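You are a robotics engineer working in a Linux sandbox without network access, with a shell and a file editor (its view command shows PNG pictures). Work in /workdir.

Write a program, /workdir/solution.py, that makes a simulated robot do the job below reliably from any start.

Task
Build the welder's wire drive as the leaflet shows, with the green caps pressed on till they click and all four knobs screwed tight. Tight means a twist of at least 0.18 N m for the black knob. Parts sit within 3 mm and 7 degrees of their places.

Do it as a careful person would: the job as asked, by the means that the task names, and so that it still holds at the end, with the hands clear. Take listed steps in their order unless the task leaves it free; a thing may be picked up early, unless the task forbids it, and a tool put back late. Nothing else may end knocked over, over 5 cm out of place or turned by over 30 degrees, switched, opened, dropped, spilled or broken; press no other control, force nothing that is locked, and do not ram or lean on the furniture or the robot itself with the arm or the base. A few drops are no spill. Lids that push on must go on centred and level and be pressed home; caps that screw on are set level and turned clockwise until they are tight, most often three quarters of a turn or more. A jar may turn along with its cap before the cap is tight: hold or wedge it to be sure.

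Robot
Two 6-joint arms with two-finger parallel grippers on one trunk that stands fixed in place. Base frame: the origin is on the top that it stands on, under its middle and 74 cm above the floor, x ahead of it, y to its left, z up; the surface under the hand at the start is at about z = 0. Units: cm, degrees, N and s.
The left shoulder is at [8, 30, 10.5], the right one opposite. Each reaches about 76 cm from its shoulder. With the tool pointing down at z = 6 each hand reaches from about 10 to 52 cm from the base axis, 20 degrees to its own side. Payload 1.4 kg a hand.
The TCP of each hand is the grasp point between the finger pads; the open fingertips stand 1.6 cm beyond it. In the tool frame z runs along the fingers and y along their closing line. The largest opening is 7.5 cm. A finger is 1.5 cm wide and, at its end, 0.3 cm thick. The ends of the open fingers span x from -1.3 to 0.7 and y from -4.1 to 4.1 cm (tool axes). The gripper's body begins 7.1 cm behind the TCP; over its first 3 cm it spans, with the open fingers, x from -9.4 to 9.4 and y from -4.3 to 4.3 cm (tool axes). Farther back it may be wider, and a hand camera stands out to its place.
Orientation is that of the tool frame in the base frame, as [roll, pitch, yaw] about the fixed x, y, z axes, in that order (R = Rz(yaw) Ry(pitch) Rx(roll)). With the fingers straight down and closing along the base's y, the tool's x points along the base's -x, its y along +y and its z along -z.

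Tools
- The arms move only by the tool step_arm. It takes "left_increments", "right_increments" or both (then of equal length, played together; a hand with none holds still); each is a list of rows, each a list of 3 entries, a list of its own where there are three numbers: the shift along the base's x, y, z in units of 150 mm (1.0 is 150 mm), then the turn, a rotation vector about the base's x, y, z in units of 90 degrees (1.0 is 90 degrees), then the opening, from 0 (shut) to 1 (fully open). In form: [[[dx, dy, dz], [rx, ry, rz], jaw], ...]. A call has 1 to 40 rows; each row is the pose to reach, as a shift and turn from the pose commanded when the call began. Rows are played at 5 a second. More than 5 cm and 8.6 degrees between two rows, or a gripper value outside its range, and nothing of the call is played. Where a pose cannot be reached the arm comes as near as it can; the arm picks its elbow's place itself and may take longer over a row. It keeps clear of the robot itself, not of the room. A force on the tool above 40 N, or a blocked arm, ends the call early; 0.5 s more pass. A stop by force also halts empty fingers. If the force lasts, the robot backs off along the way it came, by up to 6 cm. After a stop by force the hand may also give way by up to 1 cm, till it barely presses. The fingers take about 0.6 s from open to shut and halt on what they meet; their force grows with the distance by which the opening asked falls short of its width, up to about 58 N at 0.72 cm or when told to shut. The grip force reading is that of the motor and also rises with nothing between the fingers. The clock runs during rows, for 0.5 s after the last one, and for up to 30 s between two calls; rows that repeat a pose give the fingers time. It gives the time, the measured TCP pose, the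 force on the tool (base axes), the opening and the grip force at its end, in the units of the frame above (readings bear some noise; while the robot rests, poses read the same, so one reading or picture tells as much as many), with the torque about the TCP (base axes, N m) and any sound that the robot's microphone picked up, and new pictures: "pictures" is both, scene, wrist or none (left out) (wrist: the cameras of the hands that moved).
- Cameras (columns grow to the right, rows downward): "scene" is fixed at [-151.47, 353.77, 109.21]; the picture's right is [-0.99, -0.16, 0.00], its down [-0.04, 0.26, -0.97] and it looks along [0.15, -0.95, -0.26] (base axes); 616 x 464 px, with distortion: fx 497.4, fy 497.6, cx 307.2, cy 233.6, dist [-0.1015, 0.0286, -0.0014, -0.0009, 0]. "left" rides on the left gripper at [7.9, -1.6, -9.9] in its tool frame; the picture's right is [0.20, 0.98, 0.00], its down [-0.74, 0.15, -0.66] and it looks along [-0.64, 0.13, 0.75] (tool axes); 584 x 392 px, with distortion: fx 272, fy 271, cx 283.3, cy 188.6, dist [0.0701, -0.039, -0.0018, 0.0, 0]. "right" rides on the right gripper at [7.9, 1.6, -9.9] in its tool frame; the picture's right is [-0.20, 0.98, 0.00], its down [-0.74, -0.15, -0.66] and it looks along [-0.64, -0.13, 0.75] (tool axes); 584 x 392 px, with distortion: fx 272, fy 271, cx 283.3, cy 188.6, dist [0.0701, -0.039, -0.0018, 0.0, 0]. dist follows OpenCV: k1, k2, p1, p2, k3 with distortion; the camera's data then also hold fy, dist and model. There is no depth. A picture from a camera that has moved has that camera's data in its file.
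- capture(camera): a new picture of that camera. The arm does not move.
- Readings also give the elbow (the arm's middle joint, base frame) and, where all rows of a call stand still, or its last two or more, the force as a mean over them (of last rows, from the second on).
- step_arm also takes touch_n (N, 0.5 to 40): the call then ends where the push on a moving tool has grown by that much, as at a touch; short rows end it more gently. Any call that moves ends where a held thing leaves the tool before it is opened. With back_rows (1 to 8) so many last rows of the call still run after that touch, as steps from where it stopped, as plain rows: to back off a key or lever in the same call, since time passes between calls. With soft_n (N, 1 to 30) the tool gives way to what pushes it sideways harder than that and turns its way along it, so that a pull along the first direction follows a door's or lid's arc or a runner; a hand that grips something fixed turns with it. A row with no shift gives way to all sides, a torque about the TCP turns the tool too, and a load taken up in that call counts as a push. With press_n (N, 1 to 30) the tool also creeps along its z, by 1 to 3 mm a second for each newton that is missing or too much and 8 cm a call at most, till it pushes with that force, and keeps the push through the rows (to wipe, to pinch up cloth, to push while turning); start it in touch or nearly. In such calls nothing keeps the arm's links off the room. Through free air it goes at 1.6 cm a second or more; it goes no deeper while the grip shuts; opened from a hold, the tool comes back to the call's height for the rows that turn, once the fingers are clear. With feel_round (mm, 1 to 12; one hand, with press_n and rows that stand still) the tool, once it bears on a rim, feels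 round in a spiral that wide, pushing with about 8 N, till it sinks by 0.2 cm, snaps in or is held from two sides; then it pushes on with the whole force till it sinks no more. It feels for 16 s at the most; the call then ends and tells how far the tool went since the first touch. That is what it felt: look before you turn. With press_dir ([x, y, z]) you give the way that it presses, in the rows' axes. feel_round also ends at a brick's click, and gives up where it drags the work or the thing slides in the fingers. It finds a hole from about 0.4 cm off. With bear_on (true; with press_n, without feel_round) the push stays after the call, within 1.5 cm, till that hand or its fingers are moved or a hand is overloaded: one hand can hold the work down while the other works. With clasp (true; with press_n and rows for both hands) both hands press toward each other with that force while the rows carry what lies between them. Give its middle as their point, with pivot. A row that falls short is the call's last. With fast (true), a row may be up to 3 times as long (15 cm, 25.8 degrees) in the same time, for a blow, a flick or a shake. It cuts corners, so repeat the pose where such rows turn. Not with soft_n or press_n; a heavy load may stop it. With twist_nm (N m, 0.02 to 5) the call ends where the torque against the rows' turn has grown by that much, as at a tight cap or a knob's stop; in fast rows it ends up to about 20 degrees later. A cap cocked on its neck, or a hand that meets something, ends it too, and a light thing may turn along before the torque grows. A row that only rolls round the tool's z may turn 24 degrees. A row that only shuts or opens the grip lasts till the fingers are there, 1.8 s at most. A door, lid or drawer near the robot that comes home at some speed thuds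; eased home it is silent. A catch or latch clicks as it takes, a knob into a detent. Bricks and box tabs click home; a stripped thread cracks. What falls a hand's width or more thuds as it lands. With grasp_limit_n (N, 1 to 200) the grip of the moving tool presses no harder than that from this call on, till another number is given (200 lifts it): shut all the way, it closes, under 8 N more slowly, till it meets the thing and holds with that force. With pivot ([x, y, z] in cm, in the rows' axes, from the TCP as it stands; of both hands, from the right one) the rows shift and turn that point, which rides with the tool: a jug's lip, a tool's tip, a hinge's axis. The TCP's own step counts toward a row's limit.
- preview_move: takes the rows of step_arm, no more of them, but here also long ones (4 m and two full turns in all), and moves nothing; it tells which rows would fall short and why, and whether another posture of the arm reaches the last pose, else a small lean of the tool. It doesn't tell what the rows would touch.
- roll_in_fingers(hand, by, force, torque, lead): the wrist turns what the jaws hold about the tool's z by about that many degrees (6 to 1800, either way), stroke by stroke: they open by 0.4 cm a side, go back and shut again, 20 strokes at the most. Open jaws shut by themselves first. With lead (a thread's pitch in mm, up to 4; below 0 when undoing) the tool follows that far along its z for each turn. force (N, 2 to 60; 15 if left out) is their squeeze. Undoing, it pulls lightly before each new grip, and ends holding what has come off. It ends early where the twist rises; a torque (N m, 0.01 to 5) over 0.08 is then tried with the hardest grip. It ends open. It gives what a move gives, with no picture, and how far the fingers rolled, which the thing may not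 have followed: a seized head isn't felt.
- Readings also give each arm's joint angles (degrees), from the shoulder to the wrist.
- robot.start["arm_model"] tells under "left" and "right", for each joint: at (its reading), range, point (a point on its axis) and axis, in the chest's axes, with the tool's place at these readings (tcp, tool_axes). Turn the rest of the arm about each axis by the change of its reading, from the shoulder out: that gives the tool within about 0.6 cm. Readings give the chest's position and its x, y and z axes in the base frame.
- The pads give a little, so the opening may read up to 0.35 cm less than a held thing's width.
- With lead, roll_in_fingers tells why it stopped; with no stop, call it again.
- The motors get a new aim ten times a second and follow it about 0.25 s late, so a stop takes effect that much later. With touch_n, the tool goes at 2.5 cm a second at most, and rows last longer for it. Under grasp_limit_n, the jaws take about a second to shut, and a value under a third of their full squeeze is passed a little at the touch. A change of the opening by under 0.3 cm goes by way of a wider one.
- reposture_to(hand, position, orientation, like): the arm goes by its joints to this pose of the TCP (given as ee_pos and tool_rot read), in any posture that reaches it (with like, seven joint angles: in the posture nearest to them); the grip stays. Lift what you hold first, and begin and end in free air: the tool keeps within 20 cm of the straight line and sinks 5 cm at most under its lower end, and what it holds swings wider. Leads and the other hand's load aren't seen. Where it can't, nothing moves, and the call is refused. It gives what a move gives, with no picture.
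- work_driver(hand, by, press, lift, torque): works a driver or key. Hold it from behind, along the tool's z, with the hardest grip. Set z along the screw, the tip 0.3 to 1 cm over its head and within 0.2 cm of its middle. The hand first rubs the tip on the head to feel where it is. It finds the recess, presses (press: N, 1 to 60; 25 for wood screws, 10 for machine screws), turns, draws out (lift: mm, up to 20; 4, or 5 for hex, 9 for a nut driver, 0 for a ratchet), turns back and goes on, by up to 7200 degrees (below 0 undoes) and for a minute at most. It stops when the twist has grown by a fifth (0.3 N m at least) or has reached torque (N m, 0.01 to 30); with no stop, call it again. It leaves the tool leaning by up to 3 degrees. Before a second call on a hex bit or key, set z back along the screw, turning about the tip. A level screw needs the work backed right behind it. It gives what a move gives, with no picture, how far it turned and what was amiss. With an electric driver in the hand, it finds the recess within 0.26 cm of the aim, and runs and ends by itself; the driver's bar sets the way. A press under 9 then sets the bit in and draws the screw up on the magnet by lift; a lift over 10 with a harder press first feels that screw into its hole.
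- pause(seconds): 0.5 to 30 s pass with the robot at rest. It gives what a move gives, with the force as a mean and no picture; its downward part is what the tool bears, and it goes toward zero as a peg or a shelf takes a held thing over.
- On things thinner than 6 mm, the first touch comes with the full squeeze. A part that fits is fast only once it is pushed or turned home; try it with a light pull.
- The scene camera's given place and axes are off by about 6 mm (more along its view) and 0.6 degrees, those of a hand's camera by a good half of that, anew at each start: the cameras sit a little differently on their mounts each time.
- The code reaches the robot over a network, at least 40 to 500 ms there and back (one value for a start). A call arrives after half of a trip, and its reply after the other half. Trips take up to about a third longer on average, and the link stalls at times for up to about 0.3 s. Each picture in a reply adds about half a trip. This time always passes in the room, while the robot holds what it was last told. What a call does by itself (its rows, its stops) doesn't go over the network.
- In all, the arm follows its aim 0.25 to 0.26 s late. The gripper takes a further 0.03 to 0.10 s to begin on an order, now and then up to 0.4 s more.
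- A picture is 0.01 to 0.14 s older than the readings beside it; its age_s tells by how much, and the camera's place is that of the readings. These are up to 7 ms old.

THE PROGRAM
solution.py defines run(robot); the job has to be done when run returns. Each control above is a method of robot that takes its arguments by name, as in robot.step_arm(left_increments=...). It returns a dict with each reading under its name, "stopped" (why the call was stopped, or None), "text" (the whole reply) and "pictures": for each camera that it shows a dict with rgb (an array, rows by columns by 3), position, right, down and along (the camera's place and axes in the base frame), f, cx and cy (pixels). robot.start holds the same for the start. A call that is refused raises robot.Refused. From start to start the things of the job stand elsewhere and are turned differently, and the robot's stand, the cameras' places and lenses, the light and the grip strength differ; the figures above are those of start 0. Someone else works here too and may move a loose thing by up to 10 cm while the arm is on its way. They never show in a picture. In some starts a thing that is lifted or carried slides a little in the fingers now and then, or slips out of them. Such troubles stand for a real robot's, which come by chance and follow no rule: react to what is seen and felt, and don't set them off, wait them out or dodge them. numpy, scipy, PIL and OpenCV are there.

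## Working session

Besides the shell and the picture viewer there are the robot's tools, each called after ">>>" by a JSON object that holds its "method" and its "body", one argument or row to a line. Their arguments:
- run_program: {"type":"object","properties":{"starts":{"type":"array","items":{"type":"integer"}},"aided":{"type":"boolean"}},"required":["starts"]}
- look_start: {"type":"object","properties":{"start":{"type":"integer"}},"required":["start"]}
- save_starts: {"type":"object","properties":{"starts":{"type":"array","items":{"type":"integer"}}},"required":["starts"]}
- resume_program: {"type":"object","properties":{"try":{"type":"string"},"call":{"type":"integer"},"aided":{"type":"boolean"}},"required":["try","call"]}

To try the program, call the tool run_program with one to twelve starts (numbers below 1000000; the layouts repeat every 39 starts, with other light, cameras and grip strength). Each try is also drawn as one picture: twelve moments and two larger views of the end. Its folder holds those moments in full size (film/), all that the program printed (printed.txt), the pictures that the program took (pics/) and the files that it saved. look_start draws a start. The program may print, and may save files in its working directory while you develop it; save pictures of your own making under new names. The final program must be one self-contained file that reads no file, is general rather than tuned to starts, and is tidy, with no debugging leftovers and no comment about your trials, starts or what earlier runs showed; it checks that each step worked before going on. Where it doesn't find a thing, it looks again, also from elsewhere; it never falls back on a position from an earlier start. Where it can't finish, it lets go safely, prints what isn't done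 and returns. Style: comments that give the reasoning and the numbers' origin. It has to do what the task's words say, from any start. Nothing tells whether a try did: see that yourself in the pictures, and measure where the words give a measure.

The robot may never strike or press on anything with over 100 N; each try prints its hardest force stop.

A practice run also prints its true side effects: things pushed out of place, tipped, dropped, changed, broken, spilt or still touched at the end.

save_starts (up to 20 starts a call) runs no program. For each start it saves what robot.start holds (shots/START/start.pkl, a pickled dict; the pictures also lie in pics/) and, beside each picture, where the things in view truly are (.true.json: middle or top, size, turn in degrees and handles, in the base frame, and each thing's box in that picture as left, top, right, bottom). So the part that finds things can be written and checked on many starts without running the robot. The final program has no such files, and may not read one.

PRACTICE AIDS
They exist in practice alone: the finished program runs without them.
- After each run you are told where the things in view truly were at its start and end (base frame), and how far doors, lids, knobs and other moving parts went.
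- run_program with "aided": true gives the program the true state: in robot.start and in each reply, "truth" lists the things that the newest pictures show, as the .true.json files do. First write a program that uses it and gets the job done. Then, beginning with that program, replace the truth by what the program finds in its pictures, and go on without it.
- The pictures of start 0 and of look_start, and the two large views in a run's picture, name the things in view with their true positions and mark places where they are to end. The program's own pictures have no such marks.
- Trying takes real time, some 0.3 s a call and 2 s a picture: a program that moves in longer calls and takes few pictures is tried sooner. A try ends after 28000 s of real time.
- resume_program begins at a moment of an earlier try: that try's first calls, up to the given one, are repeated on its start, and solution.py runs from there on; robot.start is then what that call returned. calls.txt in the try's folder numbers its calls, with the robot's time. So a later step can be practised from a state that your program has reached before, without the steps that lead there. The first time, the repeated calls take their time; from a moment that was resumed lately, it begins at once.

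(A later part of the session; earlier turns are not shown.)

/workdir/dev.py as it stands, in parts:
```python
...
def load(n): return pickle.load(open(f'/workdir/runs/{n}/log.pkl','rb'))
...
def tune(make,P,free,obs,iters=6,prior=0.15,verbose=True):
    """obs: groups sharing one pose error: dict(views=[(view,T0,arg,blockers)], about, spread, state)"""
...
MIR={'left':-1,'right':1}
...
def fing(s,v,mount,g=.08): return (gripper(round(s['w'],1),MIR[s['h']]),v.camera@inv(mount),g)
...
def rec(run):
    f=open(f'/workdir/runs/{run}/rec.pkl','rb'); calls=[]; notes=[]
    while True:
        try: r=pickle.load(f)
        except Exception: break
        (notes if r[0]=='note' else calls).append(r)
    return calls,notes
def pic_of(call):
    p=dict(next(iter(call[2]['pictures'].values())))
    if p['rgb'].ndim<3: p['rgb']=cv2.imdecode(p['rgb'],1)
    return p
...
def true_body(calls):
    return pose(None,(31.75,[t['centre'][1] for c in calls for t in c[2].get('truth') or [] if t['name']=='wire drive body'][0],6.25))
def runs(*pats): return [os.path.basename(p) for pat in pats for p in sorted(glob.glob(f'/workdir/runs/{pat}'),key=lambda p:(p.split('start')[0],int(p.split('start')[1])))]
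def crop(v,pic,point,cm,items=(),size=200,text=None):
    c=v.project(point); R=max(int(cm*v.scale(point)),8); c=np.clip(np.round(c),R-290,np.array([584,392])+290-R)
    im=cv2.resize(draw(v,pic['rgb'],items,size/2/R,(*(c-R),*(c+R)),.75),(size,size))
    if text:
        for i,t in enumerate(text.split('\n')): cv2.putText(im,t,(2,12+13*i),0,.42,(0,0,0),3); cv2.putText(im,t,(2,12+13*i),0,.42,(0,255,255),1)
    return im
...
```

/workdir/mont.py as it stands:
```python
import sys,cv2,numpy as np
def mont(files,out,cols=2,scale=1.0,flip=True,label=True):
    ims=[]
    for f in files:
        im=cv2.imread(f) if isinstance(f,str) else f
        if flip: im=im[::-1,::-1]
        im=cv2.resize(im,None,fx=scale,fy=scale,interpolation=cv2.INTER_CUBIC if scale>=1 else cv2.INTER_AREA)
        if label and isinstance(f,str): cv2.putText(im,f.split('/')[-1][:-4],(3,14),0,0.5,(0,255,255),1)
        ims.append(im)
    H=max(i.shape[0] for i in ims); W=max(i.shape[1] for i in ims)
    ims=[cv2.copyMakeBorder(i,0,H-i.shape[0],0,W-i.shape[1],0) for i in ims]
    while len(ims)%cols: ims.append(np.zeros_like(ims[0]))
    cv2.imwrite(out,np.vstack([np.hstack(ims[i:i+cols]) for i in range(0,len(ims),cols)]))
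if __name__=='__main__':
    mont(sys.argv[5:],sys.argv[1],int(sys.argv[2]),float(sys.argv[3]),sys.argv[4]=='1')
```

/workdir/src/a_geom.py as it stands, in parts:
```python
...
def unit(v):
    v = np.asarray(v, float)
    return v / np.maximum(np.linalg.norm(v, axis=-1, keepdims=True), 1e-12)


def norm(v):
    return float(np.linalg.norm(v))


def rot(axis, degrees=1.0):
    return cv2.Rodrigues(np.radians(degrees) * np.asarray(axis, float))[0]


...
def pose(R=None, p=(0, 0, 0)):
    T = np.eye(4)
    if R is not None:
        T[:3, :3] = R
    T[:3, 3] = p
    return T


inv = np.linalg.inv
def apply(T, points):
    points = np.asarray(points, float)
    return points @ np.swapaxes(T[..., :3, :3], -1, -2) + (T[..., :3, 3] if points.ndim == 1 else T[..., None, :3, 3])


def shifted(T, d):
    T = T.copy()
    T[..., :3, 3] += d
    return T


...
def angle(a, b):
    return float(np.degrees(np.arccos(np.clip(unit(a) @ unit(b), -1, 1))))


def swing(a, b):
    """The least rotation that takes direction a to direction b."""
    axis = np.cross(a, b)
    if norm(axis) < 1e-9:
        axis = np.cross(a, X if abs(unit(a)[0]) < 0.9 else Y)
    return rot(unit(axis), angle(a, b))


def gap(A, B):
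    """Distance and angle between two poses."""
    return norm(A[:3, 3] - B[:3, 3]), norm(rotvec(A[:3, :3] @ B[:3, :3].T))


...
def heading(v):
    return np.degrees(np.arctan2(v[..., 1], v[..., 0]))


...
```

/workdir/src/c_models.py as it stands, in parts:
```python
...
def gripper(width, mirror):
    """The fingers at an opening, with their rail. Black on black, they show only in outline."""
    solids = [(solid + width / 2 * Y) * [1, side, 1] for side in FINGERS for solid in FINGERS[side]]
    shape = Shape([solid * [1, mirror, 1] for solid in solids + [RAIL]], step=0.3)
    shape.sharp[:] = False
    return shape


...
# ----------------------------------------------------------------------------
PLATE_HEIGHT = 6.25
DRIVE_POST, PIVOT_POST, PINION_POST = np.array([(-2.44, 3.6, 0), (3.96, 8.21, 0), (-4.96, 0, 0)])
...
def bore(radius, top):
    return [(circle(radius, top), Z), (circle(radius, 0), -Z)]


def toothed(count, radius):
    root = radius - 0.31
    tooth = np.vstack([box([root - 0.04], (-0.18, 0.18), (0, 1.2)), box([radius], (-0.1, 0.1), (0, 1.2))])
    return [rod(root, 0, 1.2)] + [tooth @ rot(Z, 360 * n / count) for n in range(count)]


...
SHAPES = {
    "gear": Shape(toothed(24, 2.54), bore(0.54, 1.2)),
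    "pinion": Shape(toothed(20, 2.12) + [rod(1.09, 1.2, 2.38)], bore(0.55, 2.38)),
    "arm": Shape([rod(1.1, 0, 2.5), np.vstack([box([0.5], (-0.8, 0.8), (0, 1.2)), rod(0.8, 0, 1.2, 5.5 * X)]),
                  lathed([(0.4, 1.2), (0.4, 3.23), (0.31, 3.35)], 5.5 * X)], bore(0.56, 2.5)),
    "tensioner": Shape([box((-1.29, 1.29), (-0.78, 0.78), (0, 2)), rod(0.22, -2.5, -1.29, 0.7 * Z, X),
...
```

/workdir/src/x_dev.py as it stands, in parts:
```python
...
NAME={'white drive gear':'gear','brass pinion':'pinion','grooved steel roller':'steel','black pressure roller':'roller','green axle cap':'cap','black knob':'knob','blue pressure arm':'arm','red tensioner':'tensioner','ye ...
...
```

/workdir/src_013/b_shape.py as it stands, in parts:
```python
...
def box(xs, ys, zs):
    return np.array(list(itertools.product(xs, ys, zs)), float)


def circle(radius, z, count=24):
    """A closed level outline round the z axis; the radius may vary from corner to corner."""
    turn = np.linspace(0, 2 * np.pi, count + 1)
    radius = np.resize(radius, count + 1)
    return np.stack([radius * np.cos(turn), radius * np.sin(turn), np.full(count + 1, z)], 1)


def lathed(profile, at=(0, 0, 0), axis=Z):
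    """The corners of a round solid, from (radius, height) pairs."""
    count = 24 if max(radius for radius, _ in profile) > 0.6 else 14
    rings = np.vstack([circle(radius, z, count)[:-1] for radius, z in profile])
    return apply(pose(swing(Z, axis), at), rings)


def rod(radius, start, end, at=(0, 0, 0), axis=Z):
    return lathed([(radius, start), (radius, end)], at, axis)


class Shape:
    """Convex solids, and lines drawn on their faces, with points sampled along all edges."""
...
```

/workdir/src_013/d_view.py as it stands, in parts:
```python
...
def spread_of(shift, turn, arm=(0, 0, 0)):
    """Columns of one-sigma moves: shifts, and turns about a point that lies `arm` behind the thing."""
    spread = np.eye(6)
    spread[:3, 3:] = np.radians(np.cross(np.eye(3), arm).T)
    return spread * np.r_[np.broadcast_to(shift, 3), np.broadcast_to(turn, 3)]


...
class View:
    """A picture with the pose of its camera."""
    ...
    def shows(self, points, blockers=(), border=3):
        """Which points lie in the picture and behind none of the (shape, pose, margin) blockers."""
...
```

View /workdir/pics/m.png

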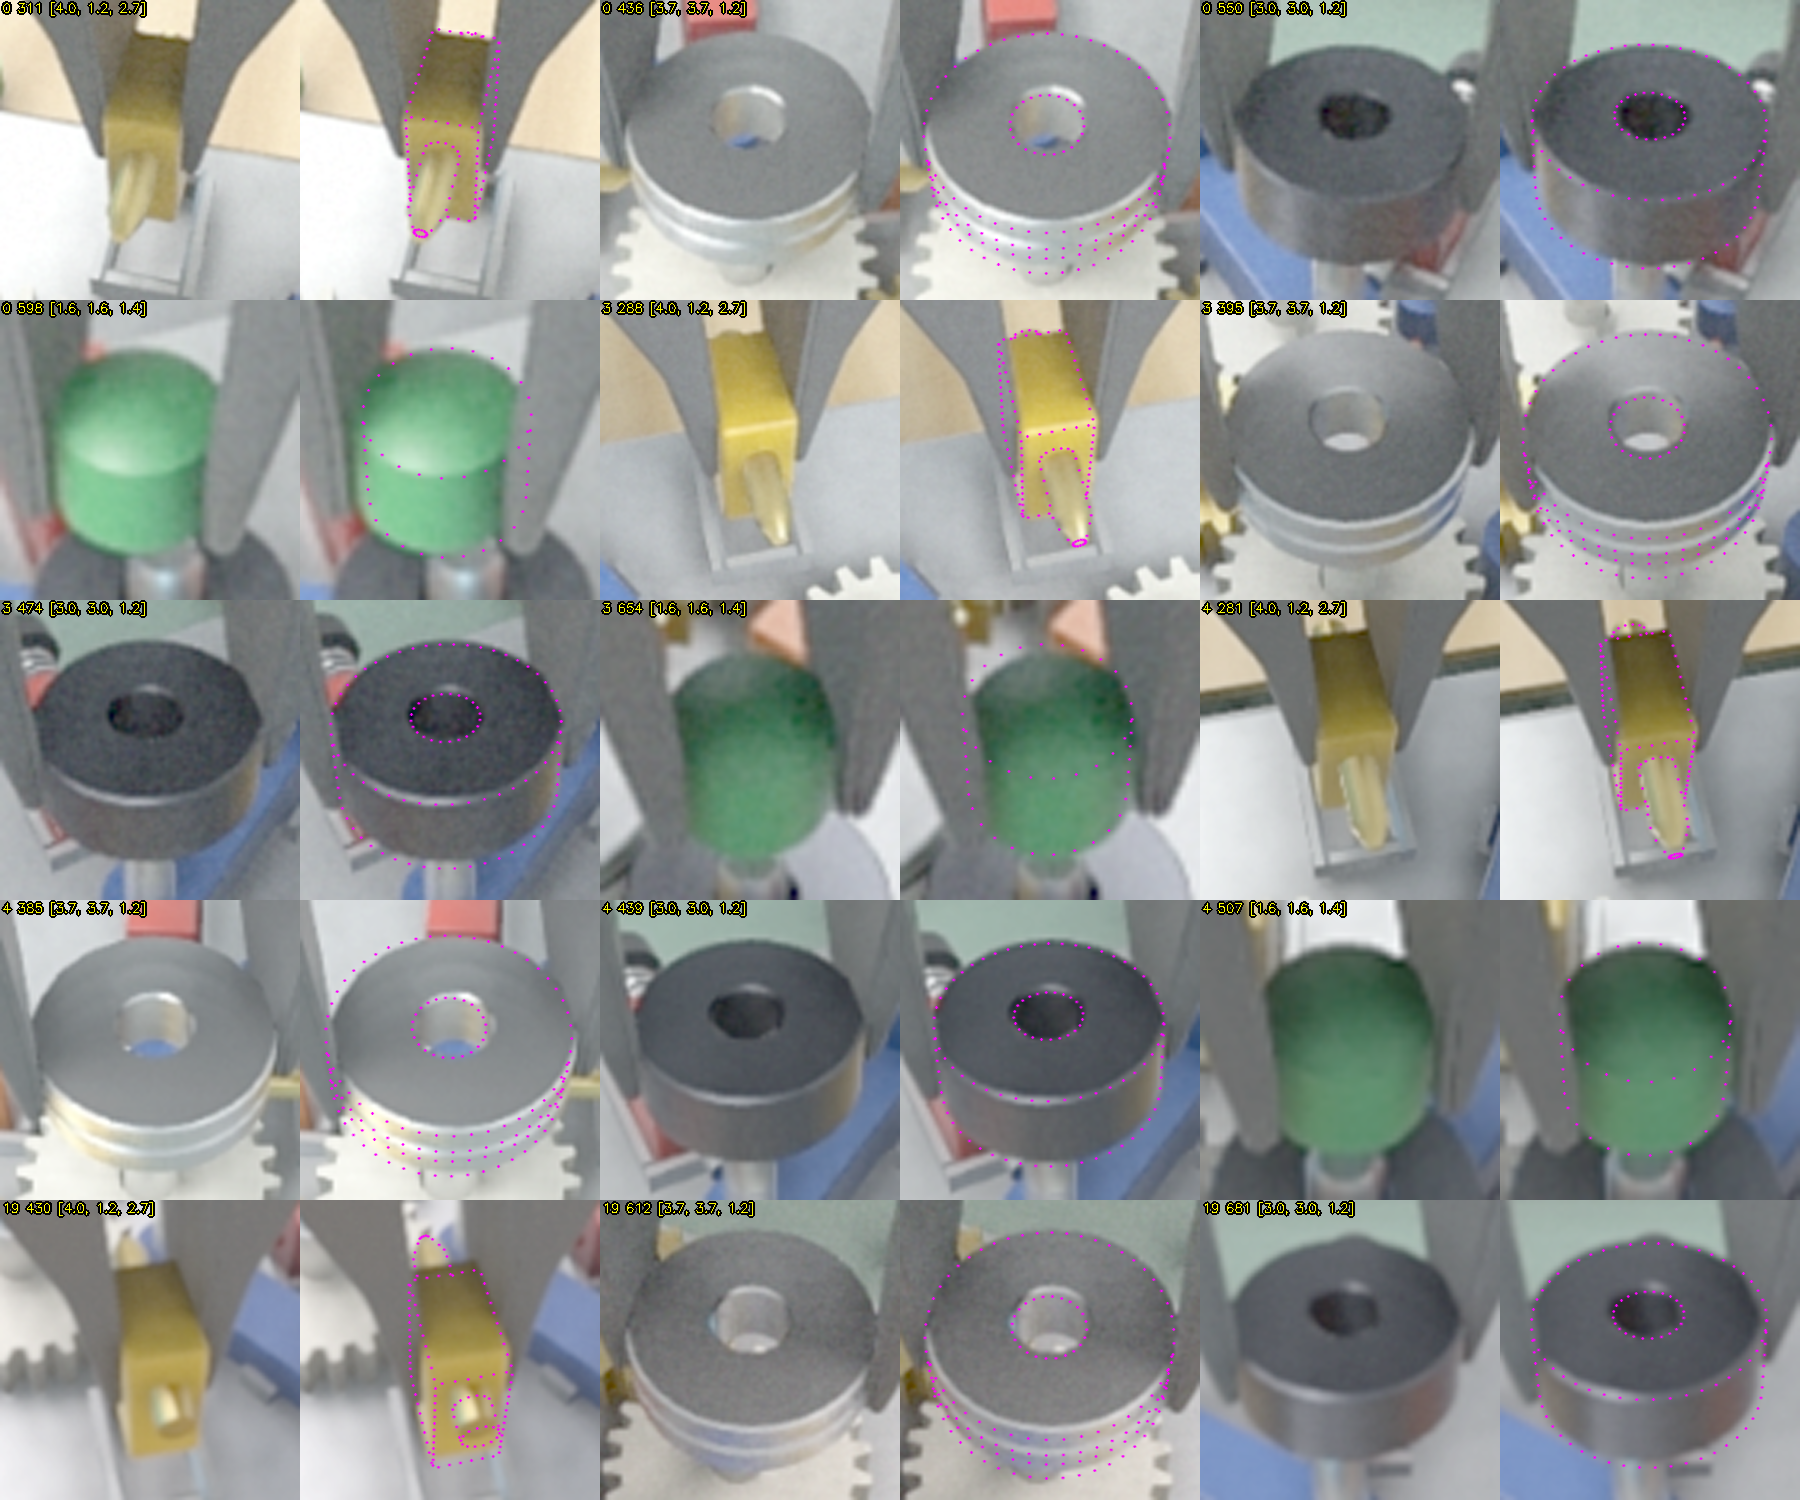

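```bash
cd /workdir && sed -i 's/^PLATE_HEIGHT = 6.25/PLATE_HEIGHT = 6.2/' src/c_models.py && sed -i 's/,6.25))/,6.2))/' dev.py src/x_dev.py && cat > t28.py <<'E'
"""collect close views of parts with their true places: held, seated and at hover"""
from dev import *
out=[]
for run in runs(*sys.argv[1:]):
    calls,notes=rec(run); TB=true_body(calls); gone=False
    for _,tag,d in notes:
        if tag not in('sight','notice'): continue
        tr=calls[d['n']][2].get('truth') or []; bd=[t for t in tr if t['name']=='wire drive body']
        if bd and (abs(bd[0]['yaw']+90)>0.5 or abs(bd[0]['centre'][1]-TB[1,3])>.05 or abs(bd[0]['centre'][0]-33.5)>.05): gone=True
        if gone: break
        W=TB@inv(d['body']); cam=W@d['camera']; tool=cam@inv(d['mount'])
        if tag=='sight': how='held' if d['held'] is not None else 'seat'; kind=d['seat'][0]; T=W@(d['held'] if how=='held' else d['seat'][1])
        else:
            c=[x for x in d['loose'] if norm(apply(W@x[1],SHAPES[x[0]].middle)-apply(tool,5.5*Z))<3.2 and d['w']>1]
            if not c: continue
            how='hover'; kind=c[0][0]; T=W@c[0][1]
        m=apply(T,SHAPES[kind].middle); c=[t for t in tr if NAME.get(t['name'])==kind and norm(t['centre']-m)<1.2]
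        if not c: continue
        p=dict(next(iter(calls[d['n']][2]['pictures'].values())))
        out.append(dict(run=run,n=d['n'],how=how,kind=kind,T=T,cam=cam,tool=tool,mount=d['mount'],w=d['w'],h=d['h'],t=c[0],pic=p,built=[(k,W@B) for k,B in d['built'] if gap(W@B,T)[0]>.3]))
pickle.dump(out,open('close.pkl','wb'))
import collections; print(collections.Counter((o['kind'],o['how']) for o in out))
for k in SHAPES: print(k,[(o['t']['size'],apply(inv(o['T']),np.array(o['t']['centre'])).round(2).tolist()) for o in out if o['kind']==k and o['how']=='seat'][:3],SHAPES[k].middle)
print([(round(heading(o['T'][:3,0])-o['t']['yaw'])%360, round((heading(o['T'][:3,0])-o['t']['yaw'])%(360/7))) for o in out if o['kind']=='knob' and o['how']!='seat'])
for k,n in (('gear',15),('pinion',18)): print([round((heading(o['T'][:3,0])-o['t']['yaw'])%n) for o in out if o['kind']==k and o['how']!='seat'])
E
python3 t28.py '016_*' '012_*' '013_*' 2>&1 | tail -20
```

```text
Counter({('arm', 'hover'): 22, ('gear', 'held'): 20, ('arm', 'held'): 20, ('tensioner', 'hover'): 14, ('tensioner', 'held'): 14, ('yellow', 'held'): 13, ('steel', 'held'): 13, ('gear', 'hover'): 12, ('yellow', 'hover'): 12, ('roller', 'held'): 12, ('pinion', 'held'): 11, ('knob', 'held'): 11, ('pinion', 'hover'): 10, ('gear', 'seat'): 10, ('arm', 'seat'): 10, ('steel', 'hover'): 8, ('cap', 'held'): 8, ('knob', 'hover'): 8, ('roller', 'hover'): 7, ('tensioner', 'seat'): 6, ('yellow', 'seat'): 6, ('orange', 'held'): 6, ('cap', 'hover'): 6, ('knob', 'seat'): 6, ('pinion', 'seat'): 5, ('steel', 'seat'): 5, ('roller', 'seat'): 5, ('orange', 'hover'): 3, ('orange', 'seat'): 3, ('cap', 'seat'): 3})
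gear [([4.7, 4.7, 1.2], [-0.01, -0.1, 0.6]), ([4.7, 4.7, 1.2], [-0.01, 0.1, 0.6]), ([4.7, 4.7, 1.2], [-0.01, 0.1, 0.6])] [0.  0.  0.6]
pinion [([3.9, 3.9, 2.4], [0.01, -0.0, 1.2]), ([3.9, 3.9, 2.4], [0.01, 0.0, 1.2]), ([3.9, 3.9, 2.4], [0.01, 0.0, 1.2])] [0.   0.   1.19]
arm [([7.4, 2.2, 3.3], [2.48, 0.01, 1.7]), ([7.4, 2.2, 3.3], [2.62, 0.02, 1.7]), ([7.4, 2.2, 3.3], [2.71, -0.03, 1.7])] [2.6  0.   1.68]
tensioner [([1.6, 5.6, 2.0], [0.37, 0.0, 1.0]), ([1.6, 5.6, 2.0], [0.37, 0.0, 1.0]), ([1.6, 5.6, 2.0], [0.37, 0.0, 1.0])] [0.32 0.   1.02]
yellow [([4.0, 1.2, 2.7], [0.4, -0.01, 1.4]), ([4.0, 1.2, 2.7], [0.4, 0.01, 1.4]), ([4.0, 1.2, 2.7], [0.4, 0.01, 1.4])] [0.48 0.   1.33]
orange [([3.0, 1.2, 2.7], [-0.0, 0.01, 1.4]), ([3.0, 1.2, 2.7], [0.0, 0.01, 1.4]), ([3.0, 1.2, 2.7], [0.0, 0.01, 1.4])] [0.   0.   1.33]
steel [([3.7, 3.7, 1.2], [-0.01, -0.0, 0.6]), ([3.7, 3.7, 1.2], [-0.11, -0.0, 0.6]), ([3.7, 3.7, 1.2], [-0.01, 0.0, 0.6])] [0.  0.  0.6]
roller [([3.0, 3.0, 1.2], [-0.09, 0.01, 0.59]), ([3.0, 3.0, 1.2], [-0.07, -0.02, 0.61]), ([3.0, 3.0, 1.2], [0.03, 0.01, 0.62])] [0.  0.  0.6]
cap [([1.6, 1.6, 1.4], [-0.0, -0.06, 0.85]), ([1.6, 1.6, 1.4], [0.05, 0.03, 0.92]), ([1.6, 1.6, 1.4], [0.0, -0.05, 0.84])] [0.   0.   0.69]
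knob [([2.7, 2.7, 1.8], [-0.01, -0.01, 0.92]), ([2.7, 2.7, 1.8], [-0.01, -0.01, 0.92]), ([2.7, 2.7, 1.8], [-0.01, -0.01, 0.94])] [0.06 0.   0.9 ]
[(5, 5), (4, 4), (5, 5), (3, 3), (350, 41), (350, 41), (353, 45), (233, 27), (289, 32), (288, 31), (282, 25), (287, 30), (288, 31), (287, 30), (123, 20), (336, 27), (340, 31), (338, 29), (60, 9)]
[15, 0, 14, 15, 15, 15, 0, 15, 15, 1, 1, 0, 0, 14, 15, 15, 0, 0, 0, 0, 15, 15, 1, 14, 15, 0, 15, 15, 15, 15, 14, 15]
[16, 0, 18, 0, 17, 18, 18, 17, 18, 0, 18, 4, 1, 0, 0, 16, 0, 0, 18, 18, 0]
```

```bash
cd /workdir && cat > t29.py <<'E'
from dev import *
ims=[]
for run in runs('016_*','011_*'):
    calls,notes=rec(run)
    try: TB=true_body(calls)
    except Exception: continue
    for _,tag,d in notes:
        if tag not in('sight','notice'): continue
        cam=TB@inv(d['body'])@d['camera']
        for t in calls[d['n']][2].get('truth') or []:
            if t['name']!='black knob': continue
            c=np.array(t['centre']); dist=norm(c-cam[:3,3]); a=angle(cam[:3,3]-c,Z)
            if dist<24 and (t['tilt']<10 and a<22 or t['tilt']>60 or a>62):
                p=pic_of(calls[d['n']]); v=View(p,cam)
                if v.shows(c+circle(1.5,0),[(gripper(round(d['w'],1),MIR[d['h']]),cam@inv(d['mount']),0)]).all():
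                    p['rgb']=(255*(p['rgb']/255.)**0.7).astype('uint8'); ims.append((dist+5*(a>62),crop(v,p,c,2.3,[],250,f"{run[4:]} {d['n']} a{a:.0f} t{t['tilt']}")))
os.remove('pics/m.png'); print(len(ims)); mont([i for _,i in sorted(ims,key=lambda x:x[0])[:21]],'pics/m.png',7,1,False)
E
python3 t29.py
```

```text
19
```

View /workdir/pics/m.png

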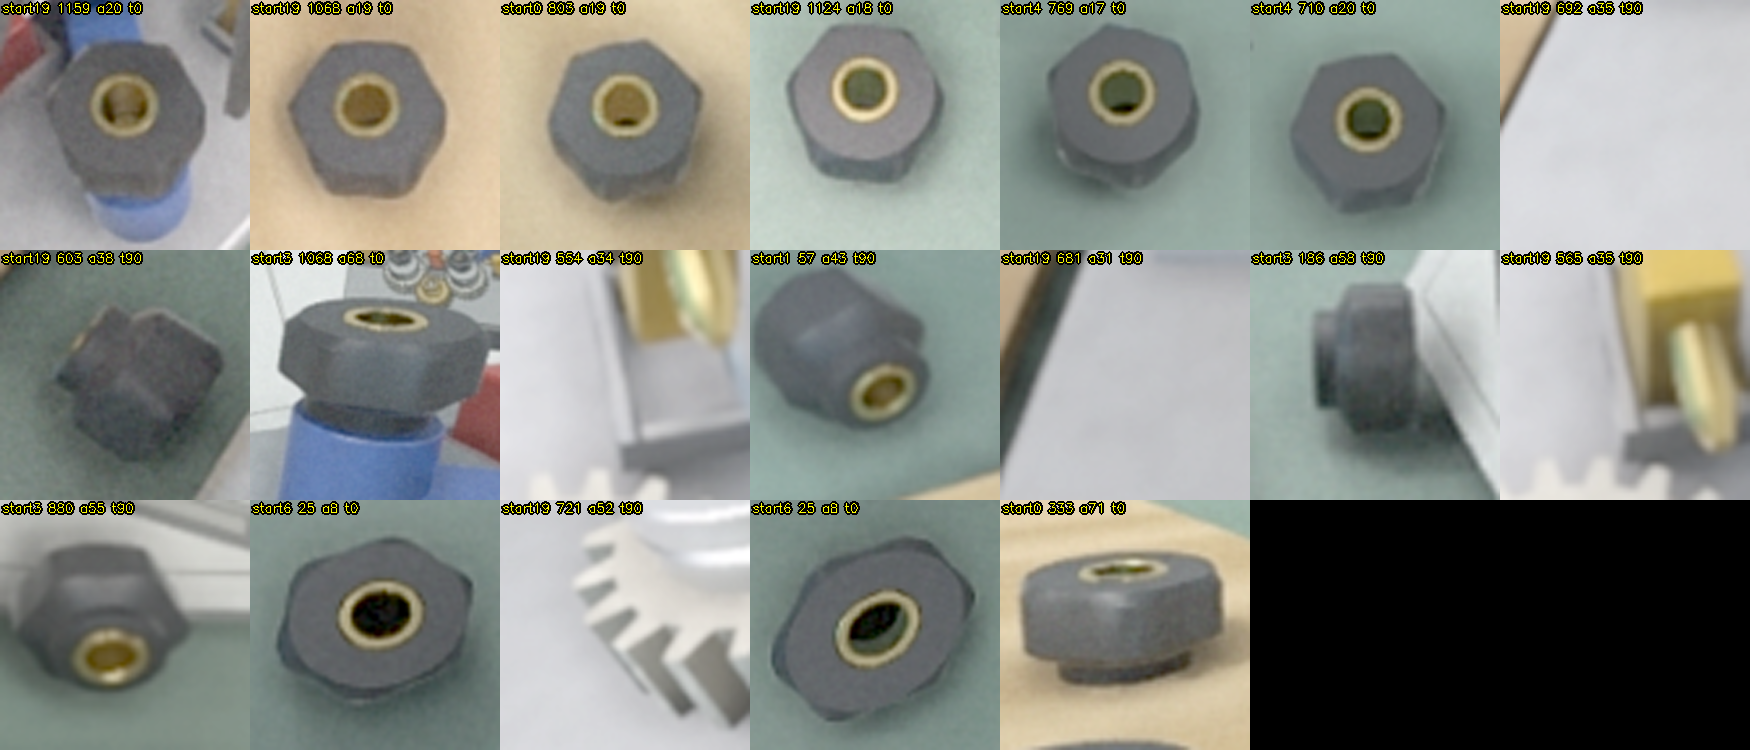

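```bash
cd /workdir && cat > t30.py <<'E'
from dev import *
import dev
C=pickle.load(open('close.pkl','rb'))
def knob(P,_):
    lob=(P['c'],P['m'],P['f'],P['m'])
    S=Shape([rod(P['neck'],0,.5),np.vstack([circle(r,z)[:-1] for r,z in ((P['top'],P['z0']),(lob,P['z1']),(lob,P['z2']),(P['top'],P['z3']))])],bore(P['ri'],P['zr'])+bore(P['ro'],P['zr']))
    S.sharp&=abs(S.sides[...,2]).max(0)>.99; return S
def nose2(P,a,e,ax): return lathed([(P['nr'],a),(P['nr'],e-.4),(.1,e)],P['nz']*Z,ax)
M=dict(
 knob=(knob,dict(c=1.44,m=1.34,f=1.28,top=1.22,z0=.5,z1=.65,z2=1.65,z3=1.8,ri=.41,ro=.56,zr=1.8,neck=.87),'c m top z1 z2 z3 ri ro zr'),
 steel=(lambda P,_:Shape([rod(P['R'],P['z0'],P['z1']),rod(1.55,.1,1.1),rod(P['R'],P['z2'],P['z3'])],bore(P['b'],P['z3'])),dict(R=1.85,z0=0.02,z1=.46,z2=.74,z3=1.18,b=.56),'R z0 z1 z2 z3 b'),
 roller=(lambda P,_:Shape([rod(P['R'],P['z0'],P['z3'])],bore(P['b'],P['z3'])),dict(R=1.5,z0=0.02,z3=1.18,b=.455),'R z0 z3 b'),
 cap=(lambda P,_:Shape([lathed([(P['R'],P['z0']),(P['R'],P['z1']),(.4,P['z1']+.11)])]),dict(R=.79,z0=0,z1=1.27),'R z0 z1'),
 gear=(lambda P,_:Shape([s*[1,1,P['h']/1.2]+P['z0']*Z for s in toothed(24,P['R'])],bore(P['b'],P['h']+P['z0'])),dict(R=2.54,b=.54,h=1.2,z0=0),'R b h z0'),
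 pinion=(lambda P,_:Shape(toothed(20,P['R'])+[rod(P['r'],1.2,P['h'])],bore(P['b'],P['h'])),dict(R=2.12,r=1.09,h=2.38,b=.55),'R r h b'),
 arm=(lambda P,_:Shape([rod(P['R'],0,P['h']),np.vstack([box([.5],(-P['w'],P['w']),(0,P['t'])),rod(P['w'],0,P['t'],P['L']*X)]),lathed([(P['p'],P['t']),(P['p'],P['ph']-.12),(.31,P['ph'])],P['L']*X)],bore(P['b'],P['h'])),dict(R=1.1,h=2.5,w=.8,t=1.2,L=5.5,p=.4,ph=3.35,b=.56),'R h w t L p ph b'),
 yellow=(lambda P,_:Shape([box((-P['x'],P['x']),(-P['y'],P['y']),(P['z0'],P['h'])),rod(.3,-P['back'],-P['x'],P['nz']*Z,X),nose2(P,P['x'],P['e'],X)]),dict(x=.97,y=.57,z0=0,h=2.66,back=1.5,e=2.45,nz=1.86,nr=.29),'x y z0 h back e nz nr'),
 orange=(lambda P,_:Shape([box((-P['x'],P['x']),(-P['y'],P['y']),(P['z0'],P['h'])),nose2(P,P['x'],P['e'],X),nose2(P,P['x'],P['e'],-X)]),dict(x=.67,y=.57,z0=0,h=2.66,e=1.48,nz=1.86,nr=.29),'x y z0 h e nz'),
 tensioner=(lambda P,_:Shape([box((-P['x'],P['x']),(-P['y'],P['y']),(P['z0'],P['h'])),rod(.22,-P['a'],-P['x'],.7*Z,X),rod(.48,P['x'],2.4,P['kz']*Z,X),rod(P['kr'],2.4,P['e'],P['kz']*Z,X)]),dict(x=1.29,y=.78,z0=0,h=2,a=2.5,kz=1.31,kr=.72,e=3.15),'x y z0 h a kz kr e'))
MID=dict(knob=(0,0,.9),cap=(0,0,.7),pinion=(0,0,1.2),yellow=(.45,0,1.37),orange=(0,0,1.37),tensioner=(.33,0,1.0))
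def true_pose(o,phase=0):
    k=o['kind']; T=o['T']; R=T[:3,:3]
    if o['t']['tilt']<=1 and R[2,2]>.9 or k=='knob' and o['t']['tilt']<5: R=swing(R[:,2],Z)@R
    if k=='knob': R=R@rot(Z,o['t']['yaw']+phase-heading(R[:,0]))
    return pose(R,o['t']['centre']-R@MID.get(k,SHAPES[k].middle))
def view_of(o):
    p=dict(o['pic']); p['rgb']=cv2.imdecode(p['rgb'],1); return View(p,o['cam'])
def one(a):
    k,phase=a; obs=[]
    for o in C:
        if o['kind']!=k or o['t']['tilt']>5: continue
        v=view_of(o); T=true_pose(o,phase); c=np.array(o['t']['centre']); t=.3+.7*o['t']['tilt']
        sp=spread_of(.04,(t,t,2)) if o['how']!='hover' else spread_of(.2,(t+.3,t+.3,2))
        if o['how']=='hover':
            e=apply(o['T'],SHAPES[k].middle)-c; r=unit(c-v.eye); T=shifted(T,e-r*(e@r))
        obs.append(dict(views=[(v,T,0,[fing(o,v,o['mount'])]+[(SHAPES[b],B,-.05) for b,B in o['built']])],about=c,spread=sp,state=np.zeros(6)))
    print(k,phase,len(obs),end=' '); tune(M[k][0],dict(M[k][1]),M[k][2].split(),obs,8,0.08)
if __name__=='__main__':
    for a in [('knob',30)]+[(k,0) for k in M]: one(a)
E
time python3 t30.py
```

```text
knob 30 25 support 0.601 c=1.413(0.01) m=1.320(0.01) top=1.214(0.00) z1=0.677(0.02) z2=1.549(0.02) z3=1.795(0.01) ri=0.410(0.08) ro=0.560(0.08) zr=1.800(0.08)
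knob 0 25 support 0.452 c=1.283(0.01) m=1.372(0.01) top=1.214(0.00) z1=0.700(0.02) z2=1.552(0.03) z3=1.836(0.01) ri=0.410(0.08) ro=0.560(0.08) zr=1.800(0.08)
steel 0 25 support 0.512 R=1.840(0.00) z0=0.095(0.02) z1=0.520(0.02) z2=0.806(0.02) z3=1.208(0.02) b=0.559(0.00)
roller 0 24 support 0.582 R=1.497(0.00) z0=0.057(0.02) z3=1.176(0.01) b=0.463(0.00)
cap 0 17 support 0.612 R=0.803(0.00) z0=0.045(0.02) z1=1.200(0.02)
gear 0 39 support 0.581 R=2.543(0.00) b=0.550(0.00) h=1.176(0.01) z0=0.053(0.01)
pinion 0 21 support 0.466 R=2.137(0.00) r=1.085(0.00) h=2.367(0.00) b=0.559(0.00)
arm 0 51 support 0.484 R=1.084(0.00) h=2.392(0.01) w=0.796(0.00) t=1.147(0.01) L=5.506(0.00) p=0.401(0.00) ph=3.289(0.01) b=0.570(0.00)
yellow 0 30 support 0.513 x=0.981(0.00) y=0.592(0.00) z0=0.087(0.02) h=2.661(0.02) back=1.586(0.01) e=2.420(0.01) nz=1.811(0.02) nr=0.271(0.00)
orange 0 12 support 0.473 x=0.670(0.01) y=0.592(0.00) z0=0.038(0.03) h=2.739(0.02) e=1.484(0.01) nz=1.878(0.02)
tensioner 0 33 support 0.542 x=1.286(0.00) y=0.784(0.00) z0=-0.037(0.01) h=1.871(0.01) a=2.544(0.01) kz=1.261(0.01) kr=0.748(0.00) e=3.121(0.01)
real	0m22.608s
user	0m21.164s
sys	0m1.209s
```

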